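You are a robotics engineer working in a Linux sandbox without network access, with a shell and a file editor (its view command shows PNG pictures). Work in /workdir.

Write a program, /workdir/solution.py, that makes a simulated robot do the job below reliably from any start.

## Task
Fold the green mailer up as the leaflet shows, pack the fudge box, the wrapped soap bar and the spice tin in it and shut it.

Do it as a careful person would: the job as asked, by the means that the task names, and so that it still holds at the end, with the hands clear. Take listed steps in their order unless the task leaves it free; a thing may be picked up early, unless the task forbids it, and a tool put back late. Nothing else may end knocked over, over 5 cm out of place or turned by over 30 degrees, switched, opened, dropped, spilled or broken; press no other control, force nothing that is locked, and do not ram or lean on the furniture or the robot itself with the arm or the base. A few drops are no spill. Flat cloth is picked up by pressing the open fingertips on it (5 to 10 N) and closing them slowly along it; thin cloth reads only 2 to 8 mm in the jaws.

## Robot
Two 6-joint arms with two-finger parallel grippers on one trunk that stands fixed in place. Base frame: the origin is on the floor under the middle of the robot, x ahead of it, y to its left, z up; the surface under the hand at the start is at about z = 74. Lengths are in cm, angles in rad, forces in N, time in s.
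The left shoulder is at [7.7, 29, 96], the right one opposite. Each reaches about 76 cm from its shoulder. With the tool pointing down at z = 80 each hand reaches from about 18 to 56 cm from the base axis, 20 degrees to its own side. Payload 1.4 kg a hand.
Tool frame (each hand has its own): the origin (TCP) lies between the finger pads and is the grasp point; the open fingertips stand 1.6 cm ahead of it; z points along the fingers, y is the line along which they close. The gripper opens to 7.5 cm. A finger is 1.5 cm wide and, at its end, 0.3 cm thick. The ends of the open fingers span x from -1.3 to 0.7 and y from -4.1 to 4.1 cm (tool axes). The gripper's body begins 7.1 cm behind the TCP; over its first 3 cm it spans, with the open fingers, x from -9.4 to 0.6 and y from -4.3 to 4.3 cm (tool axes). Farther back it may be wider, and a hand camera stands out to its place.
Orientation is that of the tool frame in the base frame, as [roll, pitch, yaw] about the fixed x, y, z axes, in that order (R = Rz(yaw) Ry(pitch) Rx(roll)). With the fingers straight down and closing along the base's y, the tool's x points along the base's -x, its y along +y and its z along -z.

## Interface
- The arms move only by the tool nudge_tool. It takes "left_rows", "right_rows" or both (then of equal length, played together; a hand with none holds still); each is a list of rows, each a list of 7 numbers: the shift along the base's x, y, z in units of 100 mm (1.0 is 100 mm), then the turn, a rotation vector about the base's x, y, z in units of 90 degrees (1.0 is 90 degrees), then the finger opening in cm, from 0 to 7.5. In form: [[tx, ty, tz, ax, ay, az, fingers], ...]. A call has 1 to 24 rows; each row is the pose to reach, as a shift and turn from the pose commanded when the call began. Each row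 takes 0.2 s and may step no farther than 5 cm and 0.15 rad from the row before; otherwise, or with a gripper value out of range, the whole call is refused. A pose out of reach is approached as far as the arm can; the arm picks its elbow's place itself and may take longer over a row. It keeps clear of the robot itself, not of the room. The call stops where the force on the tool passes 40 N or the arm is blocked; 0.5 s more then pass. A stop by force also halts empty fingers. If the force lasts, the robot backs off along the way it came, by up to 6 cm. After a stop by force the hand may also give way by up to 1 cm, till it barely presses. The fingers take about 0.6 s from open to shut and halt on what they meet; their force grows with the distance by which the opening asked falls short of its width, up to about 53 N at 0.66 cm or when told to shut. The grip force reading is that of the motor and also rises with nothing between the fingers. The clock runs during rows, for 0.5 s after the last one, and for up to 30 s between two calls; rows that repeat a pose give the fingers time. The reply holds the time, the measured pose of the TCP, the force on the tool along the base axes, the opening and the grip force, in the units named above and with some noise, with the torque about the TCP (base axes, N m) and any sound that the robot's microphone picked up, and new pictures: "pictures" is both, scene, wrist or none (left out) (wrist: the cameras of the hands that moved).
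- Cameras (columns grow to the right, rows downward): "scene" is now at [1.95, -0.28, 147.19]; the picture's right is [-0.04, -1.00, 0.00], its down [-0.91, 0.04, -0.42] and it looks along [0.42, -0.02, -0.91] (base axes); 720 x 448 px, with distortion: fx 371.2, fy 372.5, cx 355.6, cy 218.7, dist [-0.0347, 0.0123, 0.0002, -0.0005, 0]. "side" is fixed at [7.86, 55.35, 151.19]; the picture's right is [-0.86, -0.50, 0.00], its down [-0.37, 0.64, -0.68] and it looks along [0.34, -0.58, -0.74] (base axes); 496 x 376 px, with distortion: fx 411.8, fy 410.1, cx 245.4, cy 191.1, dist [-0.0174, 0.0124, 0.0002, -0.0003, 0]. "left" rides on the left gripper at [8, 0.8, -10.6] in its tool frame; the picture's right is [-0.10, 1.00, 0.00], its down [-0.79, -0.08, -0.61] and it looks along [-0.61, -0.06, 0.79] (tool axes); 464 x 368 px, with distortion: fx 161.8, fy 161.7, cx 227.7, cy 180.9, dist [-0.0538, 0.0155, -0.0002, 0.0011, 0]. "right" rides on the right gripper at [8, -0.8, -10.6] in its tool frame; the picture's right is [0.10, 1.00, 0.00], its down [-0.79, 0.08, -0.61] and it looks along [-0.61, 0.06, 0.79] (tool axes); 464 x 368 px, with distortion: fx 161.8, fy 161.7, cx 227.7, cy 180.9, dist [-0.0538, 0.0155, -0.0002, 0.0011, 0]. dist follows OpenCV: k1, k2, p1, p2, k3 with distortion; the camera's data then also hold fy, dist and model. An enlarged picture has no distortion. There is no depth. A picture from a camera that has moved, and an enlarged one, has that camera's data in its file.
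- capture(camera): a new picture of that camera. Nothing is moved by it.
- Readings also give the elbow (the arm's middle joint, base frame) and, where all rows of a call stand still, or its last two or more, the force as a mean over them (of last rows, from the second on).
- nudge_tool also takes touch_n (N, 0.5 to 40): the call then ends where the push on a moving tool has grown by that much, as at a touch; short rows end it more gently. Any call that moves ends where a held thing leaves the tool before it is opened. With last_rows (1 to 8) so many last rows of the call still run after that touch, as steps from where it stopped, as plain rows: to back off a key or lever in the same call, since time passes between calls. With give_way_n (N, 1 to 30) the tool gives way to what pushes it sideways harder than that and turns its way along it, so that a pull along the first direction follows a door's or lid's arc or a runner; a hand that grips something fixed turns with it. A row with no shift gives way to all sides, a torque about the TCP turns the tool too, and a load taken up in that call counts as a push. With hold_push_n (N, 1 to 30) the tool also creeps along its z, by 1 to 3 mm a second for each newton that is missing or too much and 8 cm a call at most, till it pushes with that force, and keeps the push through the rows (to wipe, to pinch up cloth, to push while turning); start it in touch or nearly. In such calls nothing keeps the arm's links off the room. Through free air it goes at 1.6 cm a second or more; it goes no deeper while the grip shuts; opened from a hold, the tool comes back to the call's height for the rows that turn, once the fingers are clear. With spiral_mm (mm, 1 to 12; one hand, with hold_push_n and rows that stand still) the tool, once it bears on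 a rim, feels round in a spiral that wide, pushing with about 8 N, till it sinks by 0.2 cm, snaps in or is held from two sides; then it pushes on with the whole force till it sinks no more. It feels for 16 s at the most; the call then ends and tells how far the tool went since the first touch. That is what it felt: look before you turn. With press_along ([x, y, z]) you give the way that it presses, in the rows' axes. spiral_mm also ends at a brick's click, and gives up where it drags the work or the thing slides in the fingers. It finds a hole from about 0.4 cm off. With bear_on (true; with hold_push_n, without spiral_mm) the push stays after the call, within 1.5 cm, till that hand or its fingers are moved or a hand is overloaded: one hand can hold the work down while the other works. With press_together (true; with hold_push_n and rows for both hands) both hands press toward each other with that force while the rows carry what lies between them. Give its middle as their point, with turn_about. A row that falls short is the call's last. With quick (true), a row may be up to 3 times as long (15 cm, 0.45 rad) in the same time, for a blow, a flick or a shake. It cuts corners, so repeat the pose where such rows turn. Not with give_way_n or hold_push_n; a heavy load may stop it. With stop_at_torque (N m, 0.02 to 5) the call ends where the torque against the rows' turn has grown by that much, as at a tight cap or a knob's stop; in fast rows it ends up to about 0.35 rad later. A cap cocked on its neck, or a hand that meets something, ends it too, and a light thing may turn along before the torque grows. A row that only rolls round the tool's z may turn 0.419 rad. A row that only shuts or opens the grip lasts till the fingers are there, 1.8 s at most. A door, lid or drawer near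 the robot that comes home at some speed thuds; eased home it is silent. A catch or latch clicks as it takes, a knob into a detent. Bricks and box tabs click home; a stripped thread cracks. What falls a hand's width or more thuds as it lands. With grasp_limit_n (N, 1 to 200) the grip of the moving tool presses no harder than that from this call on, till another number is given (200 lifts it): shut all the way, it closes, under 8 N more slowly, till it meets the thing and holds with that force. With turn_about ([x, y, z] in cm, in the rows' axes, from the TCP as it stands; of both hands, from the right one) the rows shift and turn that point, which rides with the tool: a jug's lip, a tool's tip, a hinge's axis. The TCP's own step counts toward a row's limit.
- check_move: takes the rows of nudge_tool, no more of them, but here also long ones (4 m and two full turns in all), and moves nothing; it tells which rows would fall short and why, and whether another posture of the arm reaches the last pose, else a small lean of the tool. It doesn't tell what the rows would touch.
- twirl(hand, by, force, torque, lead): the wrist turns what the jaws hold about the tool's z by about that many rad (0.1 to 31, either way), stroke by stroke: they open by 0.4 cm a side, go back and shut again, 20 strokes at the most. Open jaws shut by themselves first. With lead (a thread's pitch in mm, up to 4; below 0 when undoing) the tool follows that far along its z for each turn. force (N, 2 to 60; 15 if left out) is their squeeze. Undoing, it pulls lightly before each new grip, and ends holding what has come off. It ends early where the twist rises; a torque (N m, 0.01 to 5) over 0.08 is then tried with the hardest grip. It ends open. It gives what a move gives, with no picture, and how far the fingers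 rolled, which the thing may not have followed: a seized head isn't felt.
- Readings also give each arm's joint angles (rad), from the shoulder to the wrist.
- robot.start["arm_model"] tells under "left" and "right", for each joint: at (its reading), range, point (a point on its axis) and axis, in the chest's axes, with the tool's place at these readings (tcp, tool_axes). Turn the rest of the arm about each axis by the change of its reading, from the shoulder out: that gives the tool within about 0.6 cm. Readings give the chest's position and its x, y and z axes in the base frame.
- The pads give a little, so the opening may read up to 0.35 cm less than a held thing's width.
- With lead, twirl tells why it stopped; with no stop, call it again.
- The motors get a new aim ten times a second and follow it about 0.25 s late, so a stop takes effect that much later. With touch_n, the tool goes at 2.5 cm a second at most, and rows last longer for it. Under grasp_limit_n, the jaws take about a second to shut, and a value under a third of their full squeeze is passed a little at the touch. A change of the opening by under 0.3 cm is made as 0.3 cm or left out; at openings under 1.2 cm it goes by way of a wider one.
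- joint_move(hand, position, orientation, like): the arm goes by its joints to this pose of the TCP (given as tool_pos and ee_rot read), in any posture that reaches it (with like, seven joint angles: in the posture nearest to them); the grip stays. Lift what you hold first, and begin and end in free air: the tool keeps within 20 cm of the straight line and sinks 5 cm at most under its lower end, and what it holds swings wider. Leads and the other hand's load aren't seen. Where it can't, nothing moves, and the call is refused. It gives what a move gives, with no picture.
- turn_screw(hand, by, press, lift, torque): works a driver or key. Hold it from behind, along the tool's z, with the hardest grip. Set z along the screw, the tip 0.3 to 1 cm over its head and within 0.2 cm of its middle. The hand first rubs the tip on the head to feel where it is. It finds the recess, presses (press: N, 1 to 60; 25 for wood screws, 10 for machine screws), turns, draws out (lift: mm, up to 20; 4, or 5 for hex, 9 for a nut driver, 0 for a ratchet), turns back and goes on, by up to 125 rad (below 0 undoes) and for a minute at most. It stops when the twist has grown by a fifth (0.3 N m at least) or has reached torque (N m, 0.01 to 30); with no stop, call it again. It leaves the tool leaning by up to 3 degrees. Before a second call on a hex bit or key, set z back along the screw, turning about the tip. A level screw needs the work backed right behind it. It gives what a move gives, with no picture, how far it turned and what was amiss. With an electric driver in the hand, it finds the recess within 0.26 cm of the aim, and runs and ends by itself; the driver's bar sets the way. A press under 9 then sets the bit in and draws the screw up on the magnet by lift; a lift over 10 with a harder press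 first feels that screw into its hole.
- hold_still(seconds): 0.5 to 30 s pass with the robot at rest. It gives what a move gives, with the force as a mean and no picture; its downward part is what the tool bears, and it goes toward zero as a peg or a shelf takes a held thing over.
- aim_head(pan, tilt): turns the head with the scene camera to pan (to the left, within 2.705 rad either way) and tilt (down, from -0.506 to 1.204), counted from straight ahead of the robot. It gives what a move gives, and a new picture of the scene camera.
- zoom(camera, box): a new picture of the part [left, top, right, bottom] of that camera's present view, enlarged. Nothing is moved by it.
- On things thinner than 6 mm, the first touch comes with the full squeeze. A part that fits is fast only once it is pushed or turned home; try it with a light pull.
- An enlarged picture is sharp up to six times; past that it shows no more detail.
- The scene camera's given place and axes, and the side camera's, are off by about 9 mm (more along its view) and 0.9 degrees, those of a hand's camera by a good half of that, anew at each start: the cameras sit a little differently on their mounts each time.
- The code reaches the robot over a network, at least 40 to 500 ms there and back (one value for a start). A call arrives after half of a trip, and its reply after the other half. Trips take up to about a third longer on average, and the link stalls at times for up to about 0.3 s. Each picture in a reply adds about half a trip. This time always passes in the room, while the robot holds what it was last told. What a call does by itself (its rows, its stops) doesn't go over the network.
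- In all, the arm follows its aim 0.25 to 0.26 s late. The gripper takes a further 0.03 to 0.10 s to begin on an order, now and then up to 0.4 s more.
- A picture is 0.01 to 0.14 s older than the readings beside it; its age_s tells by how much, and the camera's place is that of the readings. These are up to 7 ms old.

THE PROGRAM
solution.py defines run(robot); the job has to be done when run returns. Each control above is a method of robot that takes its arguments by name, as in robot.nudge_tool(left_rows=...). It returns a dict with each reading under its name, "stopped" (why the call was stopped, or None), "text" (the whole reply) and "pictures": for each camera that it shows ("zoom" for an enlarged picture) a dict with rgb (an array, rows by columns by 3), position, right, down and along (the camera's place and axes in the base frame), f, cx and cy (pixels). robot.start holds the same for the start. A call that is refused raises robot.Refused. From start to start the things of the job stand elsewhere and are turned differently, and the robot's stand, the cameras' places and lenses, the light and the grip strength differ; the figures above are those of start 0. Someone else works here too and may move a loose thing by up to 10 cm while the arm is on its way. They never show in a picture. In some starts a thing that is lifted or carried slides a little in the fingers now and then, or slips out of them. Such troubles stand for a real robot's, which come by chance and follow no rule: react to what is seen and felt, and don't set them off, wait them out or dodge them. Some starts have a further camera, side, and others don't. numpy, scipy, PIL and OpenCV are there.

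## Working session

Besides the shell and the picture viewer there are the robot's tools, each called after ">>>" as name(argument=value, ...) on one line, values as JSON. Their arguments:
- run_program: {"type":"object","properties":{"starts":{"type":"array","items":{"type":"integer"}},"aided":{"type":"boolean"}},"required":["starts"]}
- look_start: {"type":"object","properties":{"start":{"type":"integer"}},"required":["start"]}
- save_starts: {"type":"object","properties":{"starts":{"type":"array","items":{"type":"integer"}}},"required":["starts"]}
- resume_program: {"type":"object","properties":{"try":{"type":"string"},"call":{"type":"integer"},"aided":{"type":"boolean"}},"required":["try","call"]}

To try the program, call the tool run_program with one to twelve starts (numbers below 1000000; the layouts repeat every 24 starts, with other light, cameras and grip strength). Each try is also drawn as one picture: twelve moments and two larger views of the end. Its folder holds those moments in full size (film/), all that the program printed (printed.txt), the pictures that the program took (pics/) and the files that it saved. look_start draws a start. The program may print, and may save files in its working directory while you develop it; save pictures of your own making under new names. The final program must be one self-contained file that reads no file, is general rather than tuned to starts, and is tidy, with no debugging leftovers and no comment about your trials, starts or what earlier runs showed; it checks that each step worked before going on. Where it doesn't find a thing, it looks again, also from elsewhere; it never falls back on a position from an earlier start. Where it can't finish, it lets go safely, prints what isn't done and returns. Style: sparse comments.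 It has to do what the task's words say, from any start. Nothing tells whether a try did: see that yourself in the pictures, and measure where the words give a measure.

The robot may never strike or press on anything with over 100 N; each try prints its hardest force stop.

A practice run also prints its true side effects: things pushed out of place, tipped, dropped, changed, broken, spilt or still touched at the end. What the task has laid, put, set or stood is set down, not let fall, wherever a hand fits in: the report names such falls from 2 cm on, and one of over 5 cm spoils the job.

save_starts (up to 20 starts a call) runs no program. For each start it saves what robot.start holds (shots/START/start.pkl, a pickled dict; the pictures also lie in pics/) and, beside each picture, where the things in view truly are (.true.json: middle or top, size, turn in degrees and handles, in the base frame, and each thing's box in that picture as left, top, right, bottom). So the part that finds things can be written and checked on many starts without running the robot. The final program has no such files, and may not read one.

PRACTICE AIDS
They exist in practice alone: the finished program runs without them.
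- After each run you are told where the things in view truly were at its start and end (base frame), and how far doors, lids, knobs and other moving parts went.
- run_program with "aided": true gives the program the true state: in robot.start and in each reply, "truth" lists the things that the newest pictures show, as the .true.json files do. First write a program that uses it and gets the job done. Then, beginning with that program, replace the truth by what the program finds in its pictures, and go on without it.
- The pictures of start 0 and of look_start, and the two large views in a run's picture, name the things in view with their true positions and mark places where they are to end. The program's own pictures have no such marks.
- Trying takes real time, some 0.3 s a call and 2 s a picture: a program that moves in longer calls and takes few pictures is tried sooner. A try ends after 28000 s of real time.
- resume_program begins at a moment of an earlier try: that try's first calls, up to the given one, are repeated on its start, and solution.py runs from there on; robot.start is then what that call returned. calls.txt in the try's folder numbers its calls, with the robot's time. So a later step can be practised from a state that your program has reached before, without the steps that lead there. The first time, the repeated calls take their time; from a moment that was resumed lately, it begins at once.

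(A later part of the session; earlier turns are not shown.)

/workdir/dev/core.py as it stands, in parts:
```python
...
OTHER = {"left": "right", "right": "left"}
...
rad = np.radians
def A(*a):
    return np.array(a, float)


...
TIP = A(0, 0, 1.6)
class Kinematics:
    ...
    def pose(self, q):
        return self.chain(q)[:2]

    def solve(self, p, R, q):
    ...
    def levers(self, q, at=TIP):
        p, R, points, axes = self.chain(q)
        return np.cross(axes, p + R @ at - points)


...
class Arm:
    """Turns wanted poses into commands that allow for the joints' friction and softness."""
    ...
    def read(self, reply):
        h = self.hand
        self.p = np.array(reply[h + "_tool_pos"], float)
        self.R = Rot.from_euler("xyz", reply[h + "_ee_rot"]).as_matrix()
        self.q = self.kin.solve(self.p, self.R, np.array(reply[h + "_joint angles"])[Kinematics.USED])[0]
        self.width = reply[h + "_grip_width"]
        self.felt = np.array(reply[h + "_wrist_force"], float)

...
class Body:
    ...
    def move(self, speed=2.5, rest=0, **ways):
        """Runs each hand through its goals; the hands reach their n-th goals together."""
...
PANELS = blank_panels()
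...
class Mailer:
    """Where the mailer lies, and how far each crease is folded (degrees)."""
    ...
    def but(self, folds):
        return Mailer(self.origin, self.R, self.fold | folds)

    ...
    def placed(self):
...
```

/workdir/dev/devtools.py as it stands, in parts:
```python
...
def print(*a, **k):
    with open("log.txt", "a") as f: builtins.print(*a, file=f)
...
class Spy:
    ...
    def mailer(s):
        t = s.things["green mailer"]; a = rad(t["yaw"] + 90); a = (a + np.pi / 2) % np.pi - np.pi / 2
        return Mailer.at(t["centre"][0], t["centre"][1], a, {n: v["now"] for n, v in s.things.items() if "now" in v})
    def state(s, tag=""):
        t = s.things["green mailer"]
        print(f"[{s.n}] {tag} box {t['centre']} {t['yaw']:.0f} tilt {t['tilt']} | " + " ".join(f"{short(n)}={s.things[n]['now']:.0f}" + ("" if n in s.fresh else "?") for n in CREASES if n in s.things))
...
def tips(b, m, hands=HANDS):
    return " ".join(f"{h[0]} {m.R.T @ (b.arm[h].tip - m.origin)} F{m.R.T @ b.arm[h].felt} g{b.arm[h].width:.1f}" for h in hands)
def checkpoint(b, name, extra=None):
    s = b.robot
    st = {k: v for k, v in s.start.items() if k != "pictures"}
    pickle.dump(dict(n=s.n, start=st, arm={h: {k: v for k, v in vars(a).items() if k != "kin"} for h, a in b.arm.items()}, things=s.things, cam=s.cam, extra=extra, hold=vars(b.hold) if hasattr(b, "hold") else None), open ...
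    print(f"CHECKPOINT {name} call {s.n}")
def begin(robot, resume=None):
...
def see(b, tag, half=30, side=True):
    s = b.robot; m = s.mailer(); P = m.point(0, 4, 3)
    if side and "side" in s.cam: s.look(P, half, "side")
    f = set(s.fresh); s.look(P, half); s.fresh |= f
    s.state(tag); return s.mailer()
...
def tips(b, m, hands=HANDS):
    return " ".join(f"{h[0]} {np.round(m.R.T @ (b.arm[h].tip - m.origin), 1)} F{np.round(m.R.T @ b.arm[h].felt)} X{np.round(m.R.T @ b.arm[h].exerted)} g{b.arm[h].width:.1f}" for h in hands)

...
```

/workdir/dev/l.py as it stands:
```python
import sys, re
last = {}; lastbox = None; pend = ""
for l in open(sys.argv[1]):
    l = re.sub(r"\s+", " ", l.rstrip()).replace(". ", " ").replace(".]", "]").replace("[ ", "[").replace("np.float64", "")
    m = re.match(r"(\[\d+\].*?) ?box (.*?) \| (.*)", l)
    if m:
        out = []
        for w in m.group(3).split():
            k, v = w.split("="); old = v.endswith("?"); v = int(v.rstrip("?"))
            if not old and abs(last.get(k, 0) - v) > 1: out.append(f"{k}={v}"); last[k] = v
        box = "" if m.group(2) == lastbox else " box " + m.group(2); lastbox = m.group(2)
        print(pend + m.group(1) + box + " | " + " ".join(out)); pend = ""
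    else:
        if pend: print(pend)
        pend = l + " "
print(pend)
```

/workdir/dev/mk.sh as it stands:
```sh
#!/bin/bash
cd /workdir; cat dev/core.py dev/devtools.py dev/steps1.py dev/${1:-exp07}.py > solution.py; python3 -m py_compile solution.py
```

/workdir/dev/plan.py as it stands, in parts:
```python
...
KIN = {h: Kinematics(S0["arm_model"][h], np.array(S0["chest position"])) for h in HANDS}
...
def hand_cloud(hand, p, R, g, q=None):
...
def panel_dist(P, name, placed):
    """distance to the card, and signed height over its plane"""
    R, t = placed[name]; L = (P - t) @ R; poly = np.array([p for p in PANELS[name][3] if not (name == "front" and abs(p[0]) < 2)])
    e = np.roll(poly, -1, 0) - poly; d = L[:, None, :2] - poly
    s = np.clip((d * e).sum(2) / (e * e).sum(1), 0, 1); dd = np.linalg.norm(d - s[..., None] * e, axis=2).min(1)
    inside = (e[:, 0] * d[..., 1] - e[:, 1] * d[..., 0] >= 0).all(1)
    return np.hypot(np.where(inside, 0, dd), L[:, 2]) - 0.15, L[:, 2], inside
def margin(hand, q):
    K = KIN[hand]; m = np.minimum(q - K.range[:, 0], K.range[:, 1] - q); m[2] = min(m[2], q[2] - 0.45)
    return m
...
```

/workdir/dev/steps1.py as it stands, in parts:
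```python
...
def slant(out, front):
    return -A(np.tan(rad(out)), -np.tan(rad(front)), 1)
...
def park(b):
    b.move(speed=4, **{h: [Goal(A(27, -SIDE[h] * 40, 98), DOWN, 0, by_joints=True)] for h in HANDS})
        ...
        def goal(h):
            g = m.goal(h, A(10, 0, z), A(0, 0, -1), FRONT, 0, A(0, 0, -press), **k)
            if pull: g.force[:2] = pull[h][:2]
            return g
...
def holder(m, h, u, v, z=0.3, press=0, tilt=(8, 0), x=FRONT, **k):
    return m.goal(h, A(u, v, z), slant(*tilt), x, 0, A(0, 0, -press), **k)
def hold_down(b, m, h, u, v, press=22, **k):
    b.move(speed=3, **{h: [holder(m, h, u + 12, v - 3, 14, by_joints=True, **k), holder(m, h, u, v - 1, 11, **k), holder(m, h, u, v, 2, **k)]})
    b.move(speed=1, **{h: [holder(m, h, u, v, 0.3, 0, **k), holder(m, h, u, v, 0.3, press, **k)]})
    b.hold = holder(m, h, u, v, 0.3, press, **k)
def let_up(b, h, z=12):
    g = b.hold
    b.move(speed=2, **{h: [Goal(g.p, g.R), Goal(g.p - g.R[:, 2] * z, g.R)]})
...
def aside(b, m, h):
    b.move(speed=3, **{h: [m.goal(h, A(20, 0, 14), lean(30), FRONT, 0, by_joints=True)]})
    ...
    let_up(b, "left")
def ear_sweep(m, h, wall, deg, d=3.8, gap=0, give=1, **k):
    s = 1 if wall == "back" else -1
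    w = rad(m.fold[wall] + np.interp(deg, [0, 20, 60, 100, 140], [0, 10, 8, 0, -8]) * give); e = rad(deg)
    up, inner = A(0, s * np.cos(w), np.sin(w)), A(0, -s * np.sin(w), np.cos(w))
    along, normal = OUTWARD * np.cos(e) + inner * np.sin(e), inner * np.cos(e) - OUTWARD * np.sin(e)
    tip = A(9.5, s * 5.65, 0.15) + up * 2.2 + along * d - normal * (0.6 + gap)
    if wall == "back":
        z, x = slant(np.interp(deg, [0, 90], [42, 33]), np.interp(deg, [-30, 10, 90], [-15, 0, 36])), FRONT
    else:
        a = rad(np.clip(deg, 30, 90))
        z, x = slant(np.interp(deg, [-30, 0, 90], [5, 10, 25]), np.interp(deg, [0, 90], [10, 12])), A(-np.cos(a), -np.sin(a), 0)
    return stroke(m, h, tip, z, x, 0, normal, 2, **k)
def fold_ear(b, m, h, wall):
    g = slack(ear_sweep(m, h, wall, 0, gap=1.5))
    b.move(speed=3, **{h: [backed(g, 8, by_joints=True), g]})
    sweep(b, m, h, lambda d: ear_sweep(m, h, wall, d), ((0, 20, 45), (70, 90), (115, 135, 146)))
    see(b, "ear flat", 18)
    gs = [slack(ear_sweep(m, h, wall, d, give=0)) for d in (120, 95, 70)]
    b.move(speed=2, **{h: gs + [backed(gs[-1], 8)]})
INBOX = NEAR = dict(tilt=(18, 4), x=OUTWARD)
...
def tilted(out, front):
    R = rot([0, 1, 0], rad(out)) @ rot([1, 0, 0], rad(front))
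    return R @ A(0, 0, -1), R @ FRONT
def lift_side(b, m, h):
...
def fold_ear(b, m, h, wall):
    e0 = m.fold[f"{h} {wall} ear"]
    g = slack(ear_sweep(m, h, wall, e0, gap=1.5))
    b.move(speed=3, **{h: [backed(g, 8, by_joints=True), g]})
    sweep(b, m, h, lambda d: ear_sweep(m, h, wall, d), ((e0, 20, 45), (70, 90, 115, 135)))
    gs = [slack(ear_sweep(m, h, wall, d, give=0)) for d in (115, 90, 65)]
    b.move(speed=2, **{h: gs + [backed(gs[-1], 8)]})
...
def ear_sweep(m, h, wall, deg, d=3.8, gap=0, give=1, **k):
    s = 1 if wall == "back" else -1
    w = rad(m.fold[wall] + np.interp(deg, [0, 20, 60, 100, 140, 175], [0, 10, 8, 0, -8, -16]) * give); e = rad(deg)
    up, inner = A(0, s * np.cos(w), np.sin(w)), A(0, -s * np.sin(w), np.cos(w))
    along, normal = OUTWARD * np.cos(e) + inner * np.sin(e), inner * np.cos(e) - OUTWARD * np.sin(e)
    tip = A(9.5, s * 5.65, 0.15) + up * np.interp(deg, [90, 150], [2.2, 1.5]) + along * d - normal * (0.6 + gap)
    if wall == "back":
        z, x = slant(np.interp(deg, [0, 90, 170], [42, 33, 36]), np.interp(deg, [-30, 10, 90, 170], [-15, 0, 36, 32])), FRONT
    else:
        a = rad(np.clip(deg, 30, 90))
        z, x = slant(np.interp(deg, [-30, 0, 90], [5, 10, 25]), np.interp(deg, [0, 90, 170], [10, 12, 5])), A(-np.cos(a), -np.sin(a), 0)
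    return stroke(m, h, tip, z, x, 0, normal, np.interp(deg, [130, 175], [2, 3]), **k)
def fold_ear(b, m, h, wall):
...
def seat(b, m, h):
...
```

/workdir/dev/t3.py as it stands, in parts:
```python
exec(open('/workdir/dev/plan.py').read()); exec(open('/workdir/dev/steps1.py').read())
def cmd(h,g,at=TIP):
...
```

View /workdir/pics/m.png

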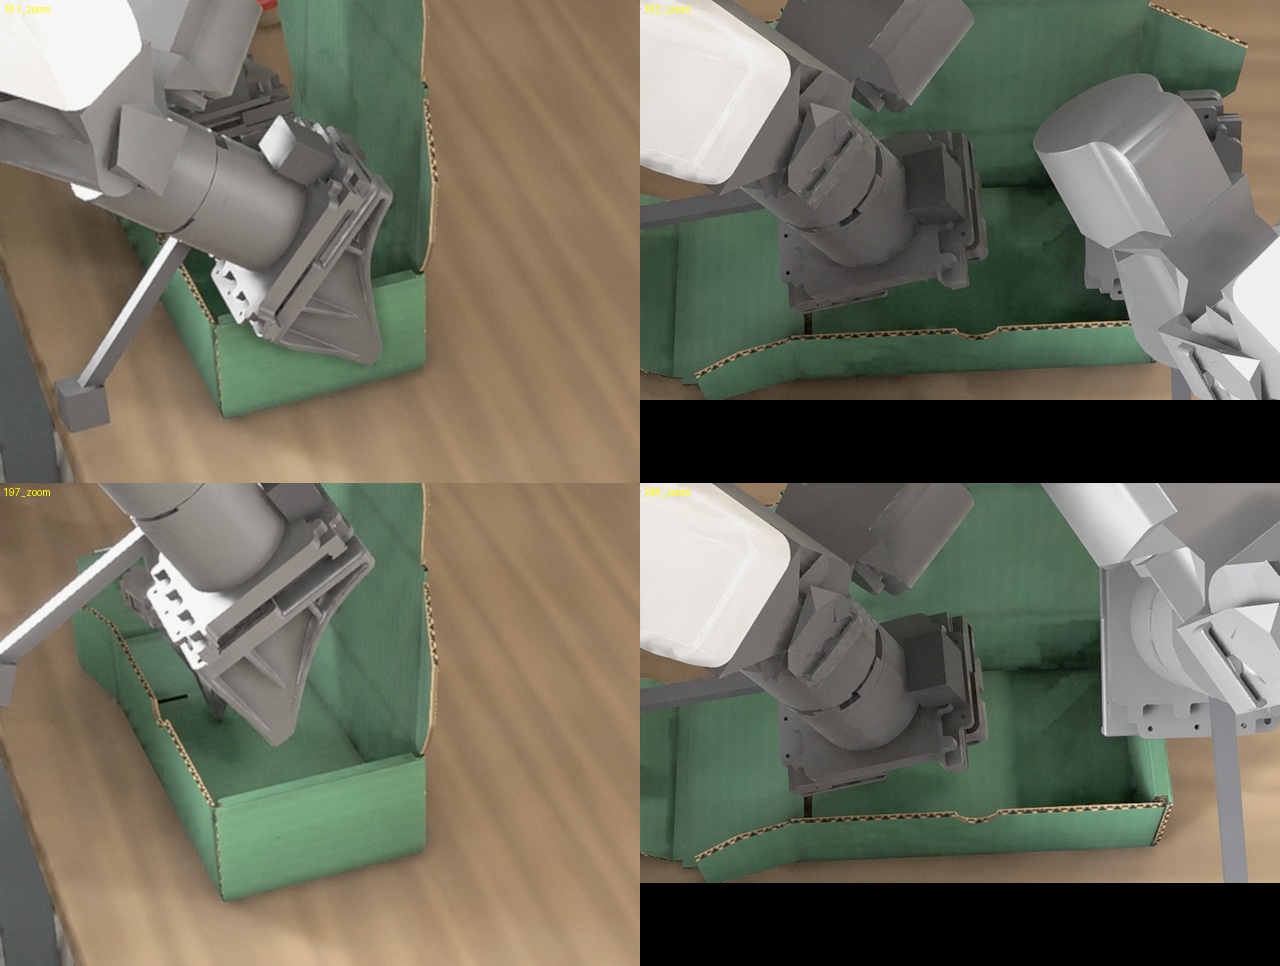

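```bash
cd /workdir; cat >> dev/steps1.py <<'EOF'
def roll_side(b, m, h):
    def at(u, z, out, grip, fu=0, fz=0):
        return m.goal(h, A(u, 0.3, z), *tilted(out, 27), grip, A(fu, 0, fz), at=A(0, -grip / 2, 1.6))
    b.move(speed=3, **{h: [at(23, 9, 40, 4.5), at(20.5, 4, 55, 4.5)]})
    for leg in ([(13.6, 4, 55, 4.5, -1.5, 0)], [(12, 4.6, 42, 4.5, -1.5, -1)], [(10.6, 4.6, 28, 4.5, -1.5, -2)], [(10.3, 3.8, 10, 4.5, -1, -4)], [(10.1, 3, 3, 3.8, 0, -4)], [(10.1, 2.4, 0, 2.5, 0, -3)], [(10.1, 2.4, 0, 1.3, 0, -2)] * 3):
        b.move(speed=1, **{h: [at(*p) for p in leg]}); print(tips(b, m, [h])); b.robot.state()
    checkpoint(b, "pinched")
def hold_in(b, m, h):
    hold_down(b, m, h, 5.3, -0.7, 20, **INBOX)
EOF
cat > dev/exp07.py <<'EOF'

def run(robot):
    b, s, _ = begin(robot, ("051_start7", "side"))
    m = s.mailer()
    aside(b, m, "right"); let_up(b, "left"); aside(b, m, "left")
    hold_in(b, m, "right"); m = see(b, "held", side=False)
    fold_ear(b, m, "left", "back"); m = see(b, "ear", 18, side=False)
    fold_ear(b, m, "left", "front"); m = see(b, "ears", 18, side=False); checkpoint(b, "ears")
    aside(b, m, "left")
    lift_side(b, m, "left"); checkpoint(b, "lifted"); roll_side(b, m, "left"); seat(b, m, "left")
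    aside(b, m, "left"); let_up(b, "right"); aside(b, m, "right"); park(b)
    m = see(b, "sides", 18); checkpoint(b, "sides")
EOF
dev/mk.sh; sed -i 's/sed .s\/l \\\[\[^g\]\* g0.0 r \/r \/.;/sed "s\/l \\[[^g]* g0.0 r \/r \/; s\/array\/\/g";/' dev/l.sh; cat dev/l.sh
```

```text
#!/bin/bash
# l.sh [n] [width]: log of the newest run(s), showing only creases that changed; HOLD=1 keeps the left hand's numbers
for d in $(ls -d /workdir/runs/* | tail -${1:-1}); do echo "== $d"; python3 /workdir/dev/l.py $d/log.txt | if [ -z "$HOLD" ]; then sed "s/l \[[^g]* g0.0 r /r /; s/array//g"; else cat; fi | cut -c1-${2:-200}; tail -3 $d/printed.txt; done
```

>>> resume_program(try="051_start7", call=154, aided=true)

```text
start 7: the program ran to its end; ended at 430 s after 52 calls; force stops 0; side effects: none; picture: runs/052_start7/film.png
truly, at the start (base frame, cm): green mailer middle [36.7, -3.3, 74.1], turned -53.0 degrees; fudge box middle [35.0, -34.4, 75.0], turned -104.0 degrees; green mailer inside top [37.0, -3.1, 74.3], turned -53.0 degrees; wrapped soap bar middle [49.4, -33.0, 75.0], turned -94.0 degrees; spice tin middle [44.8, 30.7, 75.0], turned -104.0 degrees; green mailer right front ear middle [37.0, -18.1, 74.1], turned to -0.0 degrees (shut 90.0, open 0.0); green mailer front wall middle [29.7, -8.5, 74.1], turned to 0.0 degrees (shut 90.0, open 0.0); green mailer right outer wall middle [44.4, -13.7, 74.1], turned to -0.0 degrees (shut 90.0, open 0.0); green mailer right wall top middle [46.4, -16.4, 74.1], turned to 0.0 degrees (shut 90.0, open 0.0); green mailer left outer wall middle [28.9, 7.0, 74.1], turned to -0.0 degrees (shut 90.0, open 0.0); green mailer left wall top middle [26.9, 9.7, 74.1], turned to 0.0 degrees (shut 90.0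, open 0.0); green mailer right inner wall middle [48.4, -19.1, 74.1], turned to 0.0 degrees (shut 90.0, open 0.0); green mailer left front ear middle [22.6, 1.2, 74.1], turned to -0.0 degrees (shut 90.0, open 0.0); green mailer left inner wall middle [24.9, 12.4, 74.1], turned to 0.0 degrees (shut 90.0, open 0.0); green mailer left back ear middle [36.3, 11.4, 74.1], turned to 0.0 degrees (shut 90.0, open 0.0); green mailer back wall middle [43.6, 1.9, 74.1], turned to -0.0 degrees (shut 90.0, open 0.0)
truly, at the end (base frame, cm): green mailer middle [36.8, -4.8, 74.2], turned -87.0 degrees; fudge box middle [35.0, -34.4, 75.0], turned -104.0 degrees; green mailer inside top [37.2, -4.8, 74.3], turned -87.0 degrees; wrapped soap bar middle [49.4, -32.8, 75.0], turned -94.0 degrees; spice tin middle [44.8, 30.7, 75.0], turned -104.0 degrees; green mailer right lid wing middle [42.7, -15.4, 85.8], turned to 15.5 degrees (shut 90.0, open 0.0); green mailer right wall top middle [37.3, -14.3, 80.2], turned to 91.3 degrees (shut 90.0, open 0.0); green mailer right front ear middle [34.0, -14.5, 77.1], turned to 89.5 degrees (shut 90.0, open 0.0); green mailer right outer wall middle [37.3, -14.7, 77.2], turned to 89.5 degrees (shut 90.0, open 0.0); green mailer right inner wall middle [37.3, -13.9, 77.2], turned to 88.0 degrees (shut 90.0, open 0.0); green mailer left inner wall middle [35.9, 13.0, 77.0], turned to 60.7 degrees (shut 90.0, open 0.0); green mailer right back ear middle [40.5, -14.2, 77.1], turned to 89.5 degrees (shut 90.0, open 0.0); green mailer tuck flap middle [43.1, -4.6, 93.9], turned to -1.0 degrees (shut 90.0, open 0.0); green mailer left wall top middle [36.0, 11.5, 74.2], turned to 6.3 degrees (shut 90.0, open 0.0); green mailer lid middle [42.8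, -4.5, 85.8], turned to -0.5 degrees (shut 90.0, open 0.0); green mailer left lid wing middle [42.3, 6.4, 85.9], turned to -2.5 degrees (shut 90.0, open 0.0)
truly, parts that move: green mailer right front ear turns from 90 (shut) to 0 (open) degrees: -0 at the start, -0 to 90 on the way, 89.5 at the end; green mailer front wall turns from 90 (shut) to 0 (open) degrees: 0 at the start, 0 to 88.7 on the way, 88.1 at the end; green mailer right outer wall turns from 90 (shut) to 0 (open) degrees: -0 at the start, -0 to 90.4 on the way, 89.5 at the end; green mailer right wall top turns from 90 (shut) to 0 (open) degrees: 0 at the start, 0 to 92.2 on the way, 91.3 at the end; green mailer left outer wall turns from 90 (shut) to 0 (open) degrees: -0 at the start, -2.3 to 3.3 on the way, 0.1 at the end; green mailer left wall top turns from 90 (shut) to 0 (open) degrees: 0 at the start, 0 to 21.1 on the way, 6.3 at the end; green mailer right inner wall turns from 90 (shut) to 0 (open) degrees: 0 at the start, 0 to 112 on the way, 88 at the end; green mailer left front ear turns from 90 (shut) to 0 (open) degrees: -0 at the start, -13.1 to 172 on the way, 89.2 at the end
```

```bash
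cd /workdir; HOLD=1 dev/l.sh 1 320 | sed 's/ r \[[^g]* g0.0//' | cut -c1-200; ls runs/052_start7/pics/*.png | tail -4
```

```text
== /workdir/runs/052_start7
[161] held box [36.4, -0.8, 74.1] -88 tilt 0 | front=88 back=88 LI=37 RO=90 RT=92 RI=88 RFE=90 RBE=90 RW=16
(-13.8, 20, 45, 70) gain 0.8 l [-10.9 0.9 2 ] F[0 2 -1] X[1 1 -0] g0.0 [163] | LFE=-13 LBE=14
(90, 115, 135) gain 1.2 l [-6.9 3 2.7] F[-2 -3 2] X[2 2 -2] g0.0 [164] | back=86
(150, 162) gain 1.5 l [-6.2 5.2 2.6] F[-1 -5 1] X[3 3 -3] g0.0 [165] box [36.7, -0.8, 74.1] -90 tilt 0 | back=84 lid=-12 LW=-15
[167] ear | back=88 lid=-1 LW=-2
(-13.1, 20, 45, 70) gain 0.8 l [-10.9 -1.9 2.4] F[-1 -2 1] X[1 1 -0] g0.0 [169] | LFE=68
(90, 115, 135) gain 0.8 l [-7.1 -2.8 2.4] F[-1 -1 1] X[1 -1 -1] g0.0 [170] | LFE=137
(150, 162) gain 0.9 l [-6.1 -4.5 2.2] F[-2 4 2] X[1 -2 -2] g0.0 [171] | LFE=172
[173] ears | LFE=90
CHECKPOINT ears call 173 
l [-18.7 -0.4 2 ] F[-2 1 1] X[2 1 -1] g0.2 [176] box [36.8, -0.8, 74.1] -90 tilt 0 | LT=3 LI=43
l [-14.4 -0.4 8.8] F[-12 -1 -3] X[10 -4 6] g0.2 [177] box [36.8, -1.1, 75.9] -89 tilt 10 | LO=3 LT=21 LI=68
l [-16.2 -0.1 13 ] F[1 1 -1] X[-0 0 -0] g4.6 [178] box [36.8, -1.0, 74.1] -89 tilt 0 | LI=39
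CHECKPOINT lifted call 178 
l [-13 0.1 5.8] F[-10 -3 7] X[10 4 -5] g4.6 [180] box [37.2, -1.3, 74.1] -91 tilt 0 | LT=18 LI=94
l [-12.1 1 5.8] F[-9 -4 6] X[10 2 -6] g4.6 [181] box [37.6, -1.6, 74.1] -93 tilt 0 | 
l [-11.6 1 5.4] F[-10 -1 7] X[11 3 -10] g4.7 [182] | 
l [-11.4 0.8 4.3] F[-7 -2 13] X[7 -0 -9] g4.7 [183] | LO=0 LT=13 LI=101
l [-12 0.9 3.5] F[-7 0 10] X[6 -1 -7] g3.8 [184] | 
l [-12.8 0.9 3.1] F[-8 1 9] X[7 -1 -8] g2.6 [185] box [37.6, -1.7, 74.1] -93 tilt 0 | LT=11 LI=103
l [-13.4 0.9 3.2] F[-4 1 9] X[7 -1 -7] g1.3 [186] | 
CHECKPOINT pinched call 186 
palm [-12.6 -4.9 7.2] l [-13.9 1.9 1.8] F[-5 -4 8] X[6 2 -3] g1.4 4.3 [188] box [37.6, -1.7, 74.1] -94 tilt 0 | LT=6 LI=107
 >>[189] stopped in row 1 (left hand): the held thing left the tool; the commanded pose is now the measured one 
palm [-12 -4.3 7.1] l [-13 2.6 1.8] F[-4 1 2] X[5 -1 0] g1.2 2.0 [190] box [37.8, -2.7, 74.1] -95 tilt 0 | LT=13 LI=96
palm [-12 -4.3 6 ] l [-13.1 2.6 0.8] F[-3 -0 8] X[5 -1 -6] g1.2 2.0 [191] box [37.8, -3.0, 74.2] -95 tilt 0 | LT=6 LI=100
palm [-12 -4.3 5.8] l [-13.1 2.6 0.7] F[-4 -0 13] X[5 -2 -11] g1.2 1.7 [192] box [37.8, -3.0, 74.1] -95 tilt 0 | 
palm [-12.1 -4.5 5.7] l [-13.1 2.5 0.5] F[-4 -1 19] X[5 -2 -18] g1.2 1.4 [193] | 
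palm [-12.2 -4.4 5.7] l [-13.3 2.5 0.6] F[-4 -1 19] X[5 -3 -18] g0.7 9.6 [194] box [37.8, -3.0, 74.2] -95 tilt 0 | LT=4
palm [-12.1 -4.3 5.6] l [-13.2 2.7 0.5] F[-4 -1 16] X[5 -4 -16] g1.2 0.0 [195] box [37.9, -3.0, 74.1] -95 tilt 0 | LT=11 LI=91
[197] seated | 
[206] sides box [36.8, -4.8, 74.2] -87 tilt 0 | LT=6 LI=61
CHECKPOINT sides call 206 
runs/052_start7/pics/246_zoom.png
runs/052_start7/pics/247_zoom.png
runs/052_start7/pics/256_zoom.png
runs/052_start7/pics/257_zoom.png
```

```bash
cd /workdir; python3 - <<'EOF'
s=open('/workdir/dev/steps1.py').read()
i=s.rfind('def ear_sweep')
t=s[i:].replace("d=3.8, gap=0, give=1, **k):\n","gap=0, give=1, **k):\n    d = np.interp(deg, [0, 40, 100, 150], [3.4, 2.8, 2.8, 3.5])\n",1).replace("[0, 10, 8, 0, -8, -16]) * give)","[0, 3, 3, 0, -6, -14]) * give)",1).replace("np.interp(deg, [130, 175], [2, 3])","np.interp(deg, [60, 130, 175], [1.3, 2, 3])",1)
open('/workdir/dev/steps1.py','w').write(s[:i]+t)
EOF
dev/mk.sh
```

```text
(no output)
```

>>> resume_program(try="051_start7", call=154, aided=true)

```text
start 7: the program ran to its end; ended at 428 s after 51 calls; force stops 0; side effects: none; picture: runs/053_start7/film.png
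truly, at the start (base frame, cm): green mailer middle [36.7, -3.3, 74.1], turned -53.0 degrees; fudge box middle [35.0, -34.4, 75.0], turned -104.0 degrees; green mailer inside top [37.0, -3.1, 74.3], turned -53.0 degrees; wrapped soap bar middle [49.4, -33.0, 75.0], turned -94.0 degrees; spice tin middle [44.8, 30.7, 75.0], turned -104.0 degrees; green mailer right front ear middle [37.0, -18.1, 74.1], turned to -0.0 degrees (shut 90.0, open 0.0); green mailer front wall middle [29.7, -8.5, 74.1], turned to 0.0 degrees (shut 90.0, open 0.0); green mailer right outer wall middle [44.4, -13.7, 74.1], turned to -0.0 degrees (shut 90.0, open 0.0); green mailer right wall top middle [46.4, -16.4, 74.1], turned to 0.0 degrees (shut 90.0, open 0.0); green mailer left outer wall middle [28.9, 7.0, 74.1], turned to -0.0 degrees (shut 90.0, open 0.0); green mailer left wall top middle [26.9, 9.7, 74.1], turned to 0.0 degrees (shut 90.0, open 0.0); green mailer right inner wall middle [48.4, -19.1, 74.1], turned to 0.0 degrees (shut 90.0, open 0.0); green mailer left front ear middle [22.6, 1.2, 74.1], turned to -0.0 degrees (shut 90.0, open 0.0); green mailer left inner wall middle [24.9, 12.4, 74.1], turned to 0.0 degrees (shut 90.0, open 0.0); green mailer left back ear middle [36.3, 11.4, 74.1], turned to 0.0 degrees (shut 90.0, open 0.0); green mailer back wall middle [43.6, 1.9, 74.1], turned to -0.0 degrees (shut 90.0, open 0.0)
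truly, at the end (base frame, cm): green mailer middle [37.6, -1.6, 74.1], turned -94.0 degrees; fudge box middle [35.0, -34.4, 75.0], turned -104.0 degrees; green mailer inside top [38.0, -1.6, 74.3], turned -94.0 degrees; wrapped soap bar middle [49.4, -32.8, 75.0], turned -94.0 degrees; spice tin middle [44.8, 30.7, 75.0], turned -104.0 degrees; green mailer left inner wall middle [38.8, 17.3, 76.2], turned to 38.6 degrees (shut 90.0, open 0.0); green mailer right lid wing middle [42.4, -12.8, 85.8], turned to 15.5 degrees (shut 90.0, open 0.0); green mailer right wall top middle [36.9, -11.1, 80.2], turned to 90.9 degrees (shut 90.0, open 0.0); green mailer left wall top middle [38.7, 14.7, 74.2], turned to 2.8 degrees (shut 90.0, open 0.0); green mailer right outer wall middle [36.9, -11.4, 77.2], turned to 89.5 degrees (shut 90.0, open 0.0); green mailer left lid wing middle [44.5, 9.0, 85.8], turned to -1.3 degrees (shut 90.0, open 0.0); green mailer right inner wall middle [37.0, -10.7, 77.2], turned to 88.5 degrees (shut 90.0, open 0.0); green mailer left front ear middle [35.0, 8.9, 77.0], turned to 71.1 degrees (shut 90.0, open 0.0); green mailer right back ear middle [40.2, -11.3, 77.2], turned to 89.5 degrees (shut 90.0, open 0.0); green mailer left outer wall middle [38.4, 11.3, 74.2], turned to 0.0 degrees (shut 90.0, open 0.0); green mailer left back ear middle [42.4, 9.5, 77.1], turned to 42.3 degrees (shut 90.0, open 0.0)
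truly, parts that move: green mailer right front ear turns from 90 (shut) to 0 (open) degrees: -0 at the start, -0 to 89.5 on the way, 89.5 at the end; green mailer front wall turns from 90 (shut) to 0 (open) degrees: 0 at the start, 0 to 91.3 on the way, 90.8 at the end; green mailer right outer wall turns from 90 (shut) to 0 (open) degrees: -0 at the start, -0 to 89.6 on the way, 89.5 at the end; green mailer right wall top turns from 90 (shut) to 0 (open) degrees: 0 at the start, 0 to 91.5 on the way, 90.9 at the end; green mailer left outer wall turns from 90 (shut) to 0 (open) degrees: -0 at the start, -2.2 to 14.6 on the way, 0 at the end; green mailer left wall top turns from 90 (shut) to 0 (open) degrees: 0 at the start, 0 to 17.6 on the way, 2.8 at the end; green mailer right inner wall turns from 90 (shut) to 0 (open) degrees: 0 at the start, 0 to 88.5 on the way, 88.5 at the end; green mailer left front ear turns from 90 (shut) to 0 (open) degrees: -0 at the start, -13.1 to 172 on the way, 71.1 at the end
```

```bash
cd /workdir; HOLD=1 dev/l.sh 1 320 | sed 's/ r \[[^g]* g0.0//' | cut -c1-200; ls runs/053_start7/pics/*.png | tail -4
```

```text
== /workdir/runs/053_start7
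[161] held box [36.4, -0.8, 74.1] -88 tilt 0 | front=88 back=88 LI=37 RO=90 RT=92 RI=88 RFE=90 RBE=90 RW=16
(-13.8, 20, 45, 70) gain 1.0 l [-11 2.4 2.1] F[-0 2 -1] X[2 1 -1] g0.0 [163] | LFE=-13 LBE=70
(90, 115, 135) gain 1.8 l [-8.8 4 2.1] F[-6 -2 2] X[5 1 -2] g0.0 [164] box [36.8, -1.0, 74.1] -90 tilt 0 | LBE=95
(150, 162) gain 1.4 l [-7.6 6.4 2.4] F[-4 -3 -0] X[4 2 -2] g0.0 [165] box [37.6, -1.3, 74.1] -95 tilt 0 | lid=-2 LBE=108 LW=-10
[167] ear | 
(-13.1, 20, 45, 70) gain 0.9 l [-11 -3.1 2.4] F[-2 -2 1] X[1 0 0] g0.0 [169] | LFE=60 LBE=55
(90, 115, 135) gain 1.0 l [-7.7 -3.3 2.2] F[-1 -1 1] X[2 -1 -1] g0.0 [170] | LFE=135
(150, 162) gain 1.2 l [-6.7 -4.7 2.1] F[-3 4 1] X[3 -2 -3] g0.0 [171] | LFE=172
[173] ears | LFE=91 LW=-1
CHECKPOINT ears call 173 
l [-18.7 -0.3 2 ] F[-1 -1 1] X[1 1 -1] g0.2 [176] | LT=3 LI=44
l [-14.2 -0.5 9 ] F[-11 -2 -3] X[10 -3 4] g0.2 [177] box [37.6, -1.6, 75.4] -95 tilt 8 | back=84 LO=15 LT=18 LI=63 LBE=57
l [-16.2 -0.3 12.9] F[1 -1 -1] X[-0 0 0] g4.6 [178] box [37.5, -1.6, 74.1] -94 tilt 0 | back=88 LI=39
CHECKPOINT lifted call 178 
l [-11.9 -0.2 5.9] F[-1 0 2] X[-0 0 0] g4.6 [180] box [37.6, -1.6, 74.1] -94 tilt 0 | LO=0 LT=3 LBE=55
l [-9.8 -0.1 6.1] F[-1 -0 -2] X[-1 -1 1] g4.6 [181] | 
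l [-8.4 -0.5 5.1] F[-0 0 -1] X[-0 -0 0] g4.6 [182] | 
l [-8.3 -1 3.2] F[-1 -1 0] X[-0 0 -0] g4.6 [183] | 
l [-9 -1.2 1.9] F[-1 -2 1] X[-0 0 0] g3.8 [184] | 
l [-9.7 -0.9 1.5] F[-2 -2 0] X[1 0 -0] g2.5 [185] | 
l [-10 -0.6 1.4] F[1 1 -1] X[-0 -1 3] g1.3 [186] | LFE=82
CHECKPOINT pinched call 186 
palm [-9.9 -4.2 7.4] l [-10 2.6 1.9] F[-0 0 1] X[0 1 1] g1.6 0.1 [188] | LFE=76 LBE=46
palm [-9.8 -3.9 7.6] l [-9.8 3 2.3] F[-0 0 1] X[0 -0 0] g1.1 0.0 [189] | LBE=44
palm [-10.1 -4.3 6.3] l [-10.2 2.6 0.9] F[-2 -1 7] X[1 1 -7] g1.2 1.3 [190] | front=90 LFE=72
palm [-10.1 -4.3 6.1] l [-10.2 2.7 0.8] F[-2 -1 13] X[1 0 -12] g1.2 0.9 [191] | LBE=42
palm [-10.1 -4.4 6 ] l [-10.3 2.5 0.7] F[-1 -0 20] X[1 0 -19] g1.2 0.7 [192] | 
palm [-10.1 -4.4 6 ] l [-10.2 2.6 0.7] F[-1 -0 19] X[1 -0 -18] g0.7 7.4 [193] | LFE=69
palm [-9.9 -4.4 6 ] l [-10 2.6 0.6] F[-2 -1 20] X[0 -1 -18] g1.2 0.3 [194] | 
[196] seated | 
[205] sides | LFE=71
CHECKPOINT sides call 205 
runs/053_start7/pics/245_zoom.png
runs/053_start7/pics/246_zoom.png
runs/053_start7/pics/255_zoom.png
runs/053_start7/pics/256_zoom.png
```

```bash
cd /workdir; cat >> dev/plan.py <<'EOF'
from scipy.optimize import minimize
def xdir(a): return A(np.sin(rad(a)), -np.cos(rad(a)), 0)
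def score(m, h, g, other=None, skip=(), minback=2.5, why=False, contact=TIP):
    """smallest clearance, scaled by the expected error at that distance from the tip"""
    K = KIN[h]; q, e = K.solve(g.p, g.R, K.at); placed = m.placed()
    P, r, back = hand_cloud(h, g.p, g.R, g.grip or 0, q); tol = 0.5 + 0.06 * back; sel = back > minback
    s = {n: ((panel_dist(P[sel], n, placed)[0] - r[sel]) / tol[sel]).min() for n in PANELS if n not in skip and n != "base"}
    low = back > 4; s["table"] = ((P[low, 2] - r[low] - 74.3) / tol[low]).min()
    s["ik"] = margin(h, q).min() * 8 - e * 2
    pc, Rc = K.pose(q + K.levers(q, contact) @ g.force / 100 / Arm.STIFF); C, rc, bc = hand_cloud(h, pc, Rc, g.grip or 0)
    keep = (bc > 6) & (C[:, 2] - rc < 90); s["keep"] = (C[keep, 0] - rc[keep]).min() - 15.5 if keep.any() else 9
    if other is not None:
        o = OTHER[h]; Q, rq, _ = hand_cloud(o, other.p, other.R, other.grip or 0, KIN[o].solve(other.p, other.R, KIN[o].at)[0])
        s["hands"] = (np.linalg.norm(P[::2, None] - Q[::2], axis=2) - r[::2, None] - rq[::2]).min() - 2.5
    return " ".join(f"{n}:{v:.1f}" for n, v in sorted(s.items(), key=lambda i: i[1])[:3]) if why else min(s.values())
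def search(f, starts, step=15):
    out = []
    for x0 in starts:
        x0 = np.array(x0, float); r = minimize(lambda x: -f(x), x0, method="Nelder-Mead", options=dict(initial_simplex=np.vstack([x0, x0 + step * np.eye(len(x0))]), maxfev=90, xatol=1, fatol=0.02))
        out.append((round(-r.fun, 2), np.round(r.x)))
    return out
EOF
cat > dev/t3.py <<'EOF'
exec(open('/workdir/dev/plan.py').read()); exec(open('/workdir/dev/steps1.py').read())
import sys
for fe in (-13,90):
  m=Mailer.at(37,0,0,{'front':82,'back':85,'lid':0,'left inner':40,'right inner':40,'right wing':5,'right front ear':fe})
  H=holder(m,'left',5.5,-0.7,**INBOX)
  for d in (-14,30,70,110,140,168):
    k=m.but({'right back ear':d}); g0=ear_sweep(k,'right','back',d,give=0); tip=m.R.T@(g0.p+g0.R@TIP-m.origin)
    G=lambda x:k.goal('right',tip,slant(*np.clip(x[:2],-70,70)),xdir(x[2]),0)
    f=lambda x:score(k,'right',G(x),H,skip=('right back ear',))
    print(fe,d,np.round(tip,1),' || '.join(f"{x} {score(k,'right',G(x),H,skip=('right back ear',),why=True)}" for v,x in search(f,[(40,25,0),(40,20,60),(45,20,-50)])),flush=True)
EOF
time python3 dev/t3.py
```

```text
-13 -14 [12.7  7.2  2.2] [39. 31. -5.] right inner:0.7 right wing:0.7 right front ear:2.5 || [ 52. -24.  54.] right wing:3.0 ik:3.0 table:3.1 || [ 32. -17. -19.] right wing:3.2 table:3.3 ik:3.4
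-13 30 [12.4  4.9  2.4] [ 14.  39. -64.] right inner:2.1 front:2.1 right wing:2.3 || [41. 41. 77.] right front ear:2.7 right wing:2.7 front:2.9 || [ 25.  38. -44.] right inner:1.9 right wing:2.0 front:2.0
-13 70 [11.   3.4  2.6] [ 12.  49. -17.] table:2.4 right front ear:2.5 front:2.5 || [38. 33. 82.] right front ear:2.5 right inner:2.6 right wing:2.7 || [ 21.  39. -48.] right inner:2.4 front:2.5 right wing:2.5
-13 110 [9.1 2.9 2.4] [41. 51. -8.] right wing:2.2 right inner:2.2 table:2.3 || [35. 28. 88.] hands:2.0 right front ear:2.0 right wing:2.1 || [ 25.  36. -52.] right wing:1.7 right front ear:1.8 right inner:1.9
-13 140 [7.3 3.2 2. ] [ 51.  35. -18.] right wing:0.4 right inner:0.6 right front ear:1.3 || [39. 28. 96.] front:1.2 hands:1.3 right front ear:1.3 || [ 39.  25. -38.] right wing:0.1 right inner:0.7 back:1.7
-13 168 [6.2 4.5 1.8] [ 56.  46. -14.] back:0.2 right inner:0.2 right front ear:0.3 || [36. 24. 64.] right wing:-0.1 lid:-0.1 hands:0.0 || [ 25.  45. -47.] right front ear:0.4 right wing:0.4 front:1.2
90 -14 [12.7  7.2  2.2] [ 53. -14.  27.] right wing:2.9 table:3.0 right inner:3.2 || [ 52. -24.  54.] right wing:3.0 ik:3.0 table:3.1 || [ 32. -17. -19.] right wing:3.2 table:3.3 ik:3.4
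90 30 [12.4  4.9  2.4] [ 11.  39. -70.] right inner:2.2 front:2.3 right wing:2.4 || [42. 41. 77.] right wing:2.7 right front ear:2.9 right inner:2.9 || [ 25.  38. -44.] right inner:1.9 right wing:2.0 front:2.0
90 70 [11.   3.4  2.6] [ 28.  50. -17.] right inner:2.5 front:2.5 right front ear:2.6 || [33. 33. 78.] right front ear:2.5 right wing:2.6 right inner:2.6 || [ 11.  36. -65.] right wing:2.6 right front ear:2.7 front:2.7
90 110 [9.1 2.9 2.4] [ 44.  47. -10.] right front ear:1.6 right inner:1.6 right wing:1.7 || [35. 26. 84.] right front ear:1.7 right wing:1.8 hands:1.9 || [ 28.  37. -47.] right wing:1.6 right front ear:1.7 right inner:1.8
90 140 [7.3 3.2 2. ] [ 51.  35. -18.] right wing:0.4 right inner:0.6 back:1.9 || [39. 25. 92.] right front ear:1.0 right inner:1.0 right wing:1.0 || [ 39.  25. -38.] right wing:0.1 right inner:0.7 back:1.7
90 168 [6.2 4.5 1.8] [ 56.  35. -14.] right wing:0.2 back:0.2 right inner:0.6 || [36. 24. 64.] right wing:-0.1 lid:-0.1 hands:0.0 || [ 35.  36. -54.] right wing:0.1 right inner:0.4 right front ear:0.6
real	0m18.362s
user	0m17.160s
sys	0m1.319s
```

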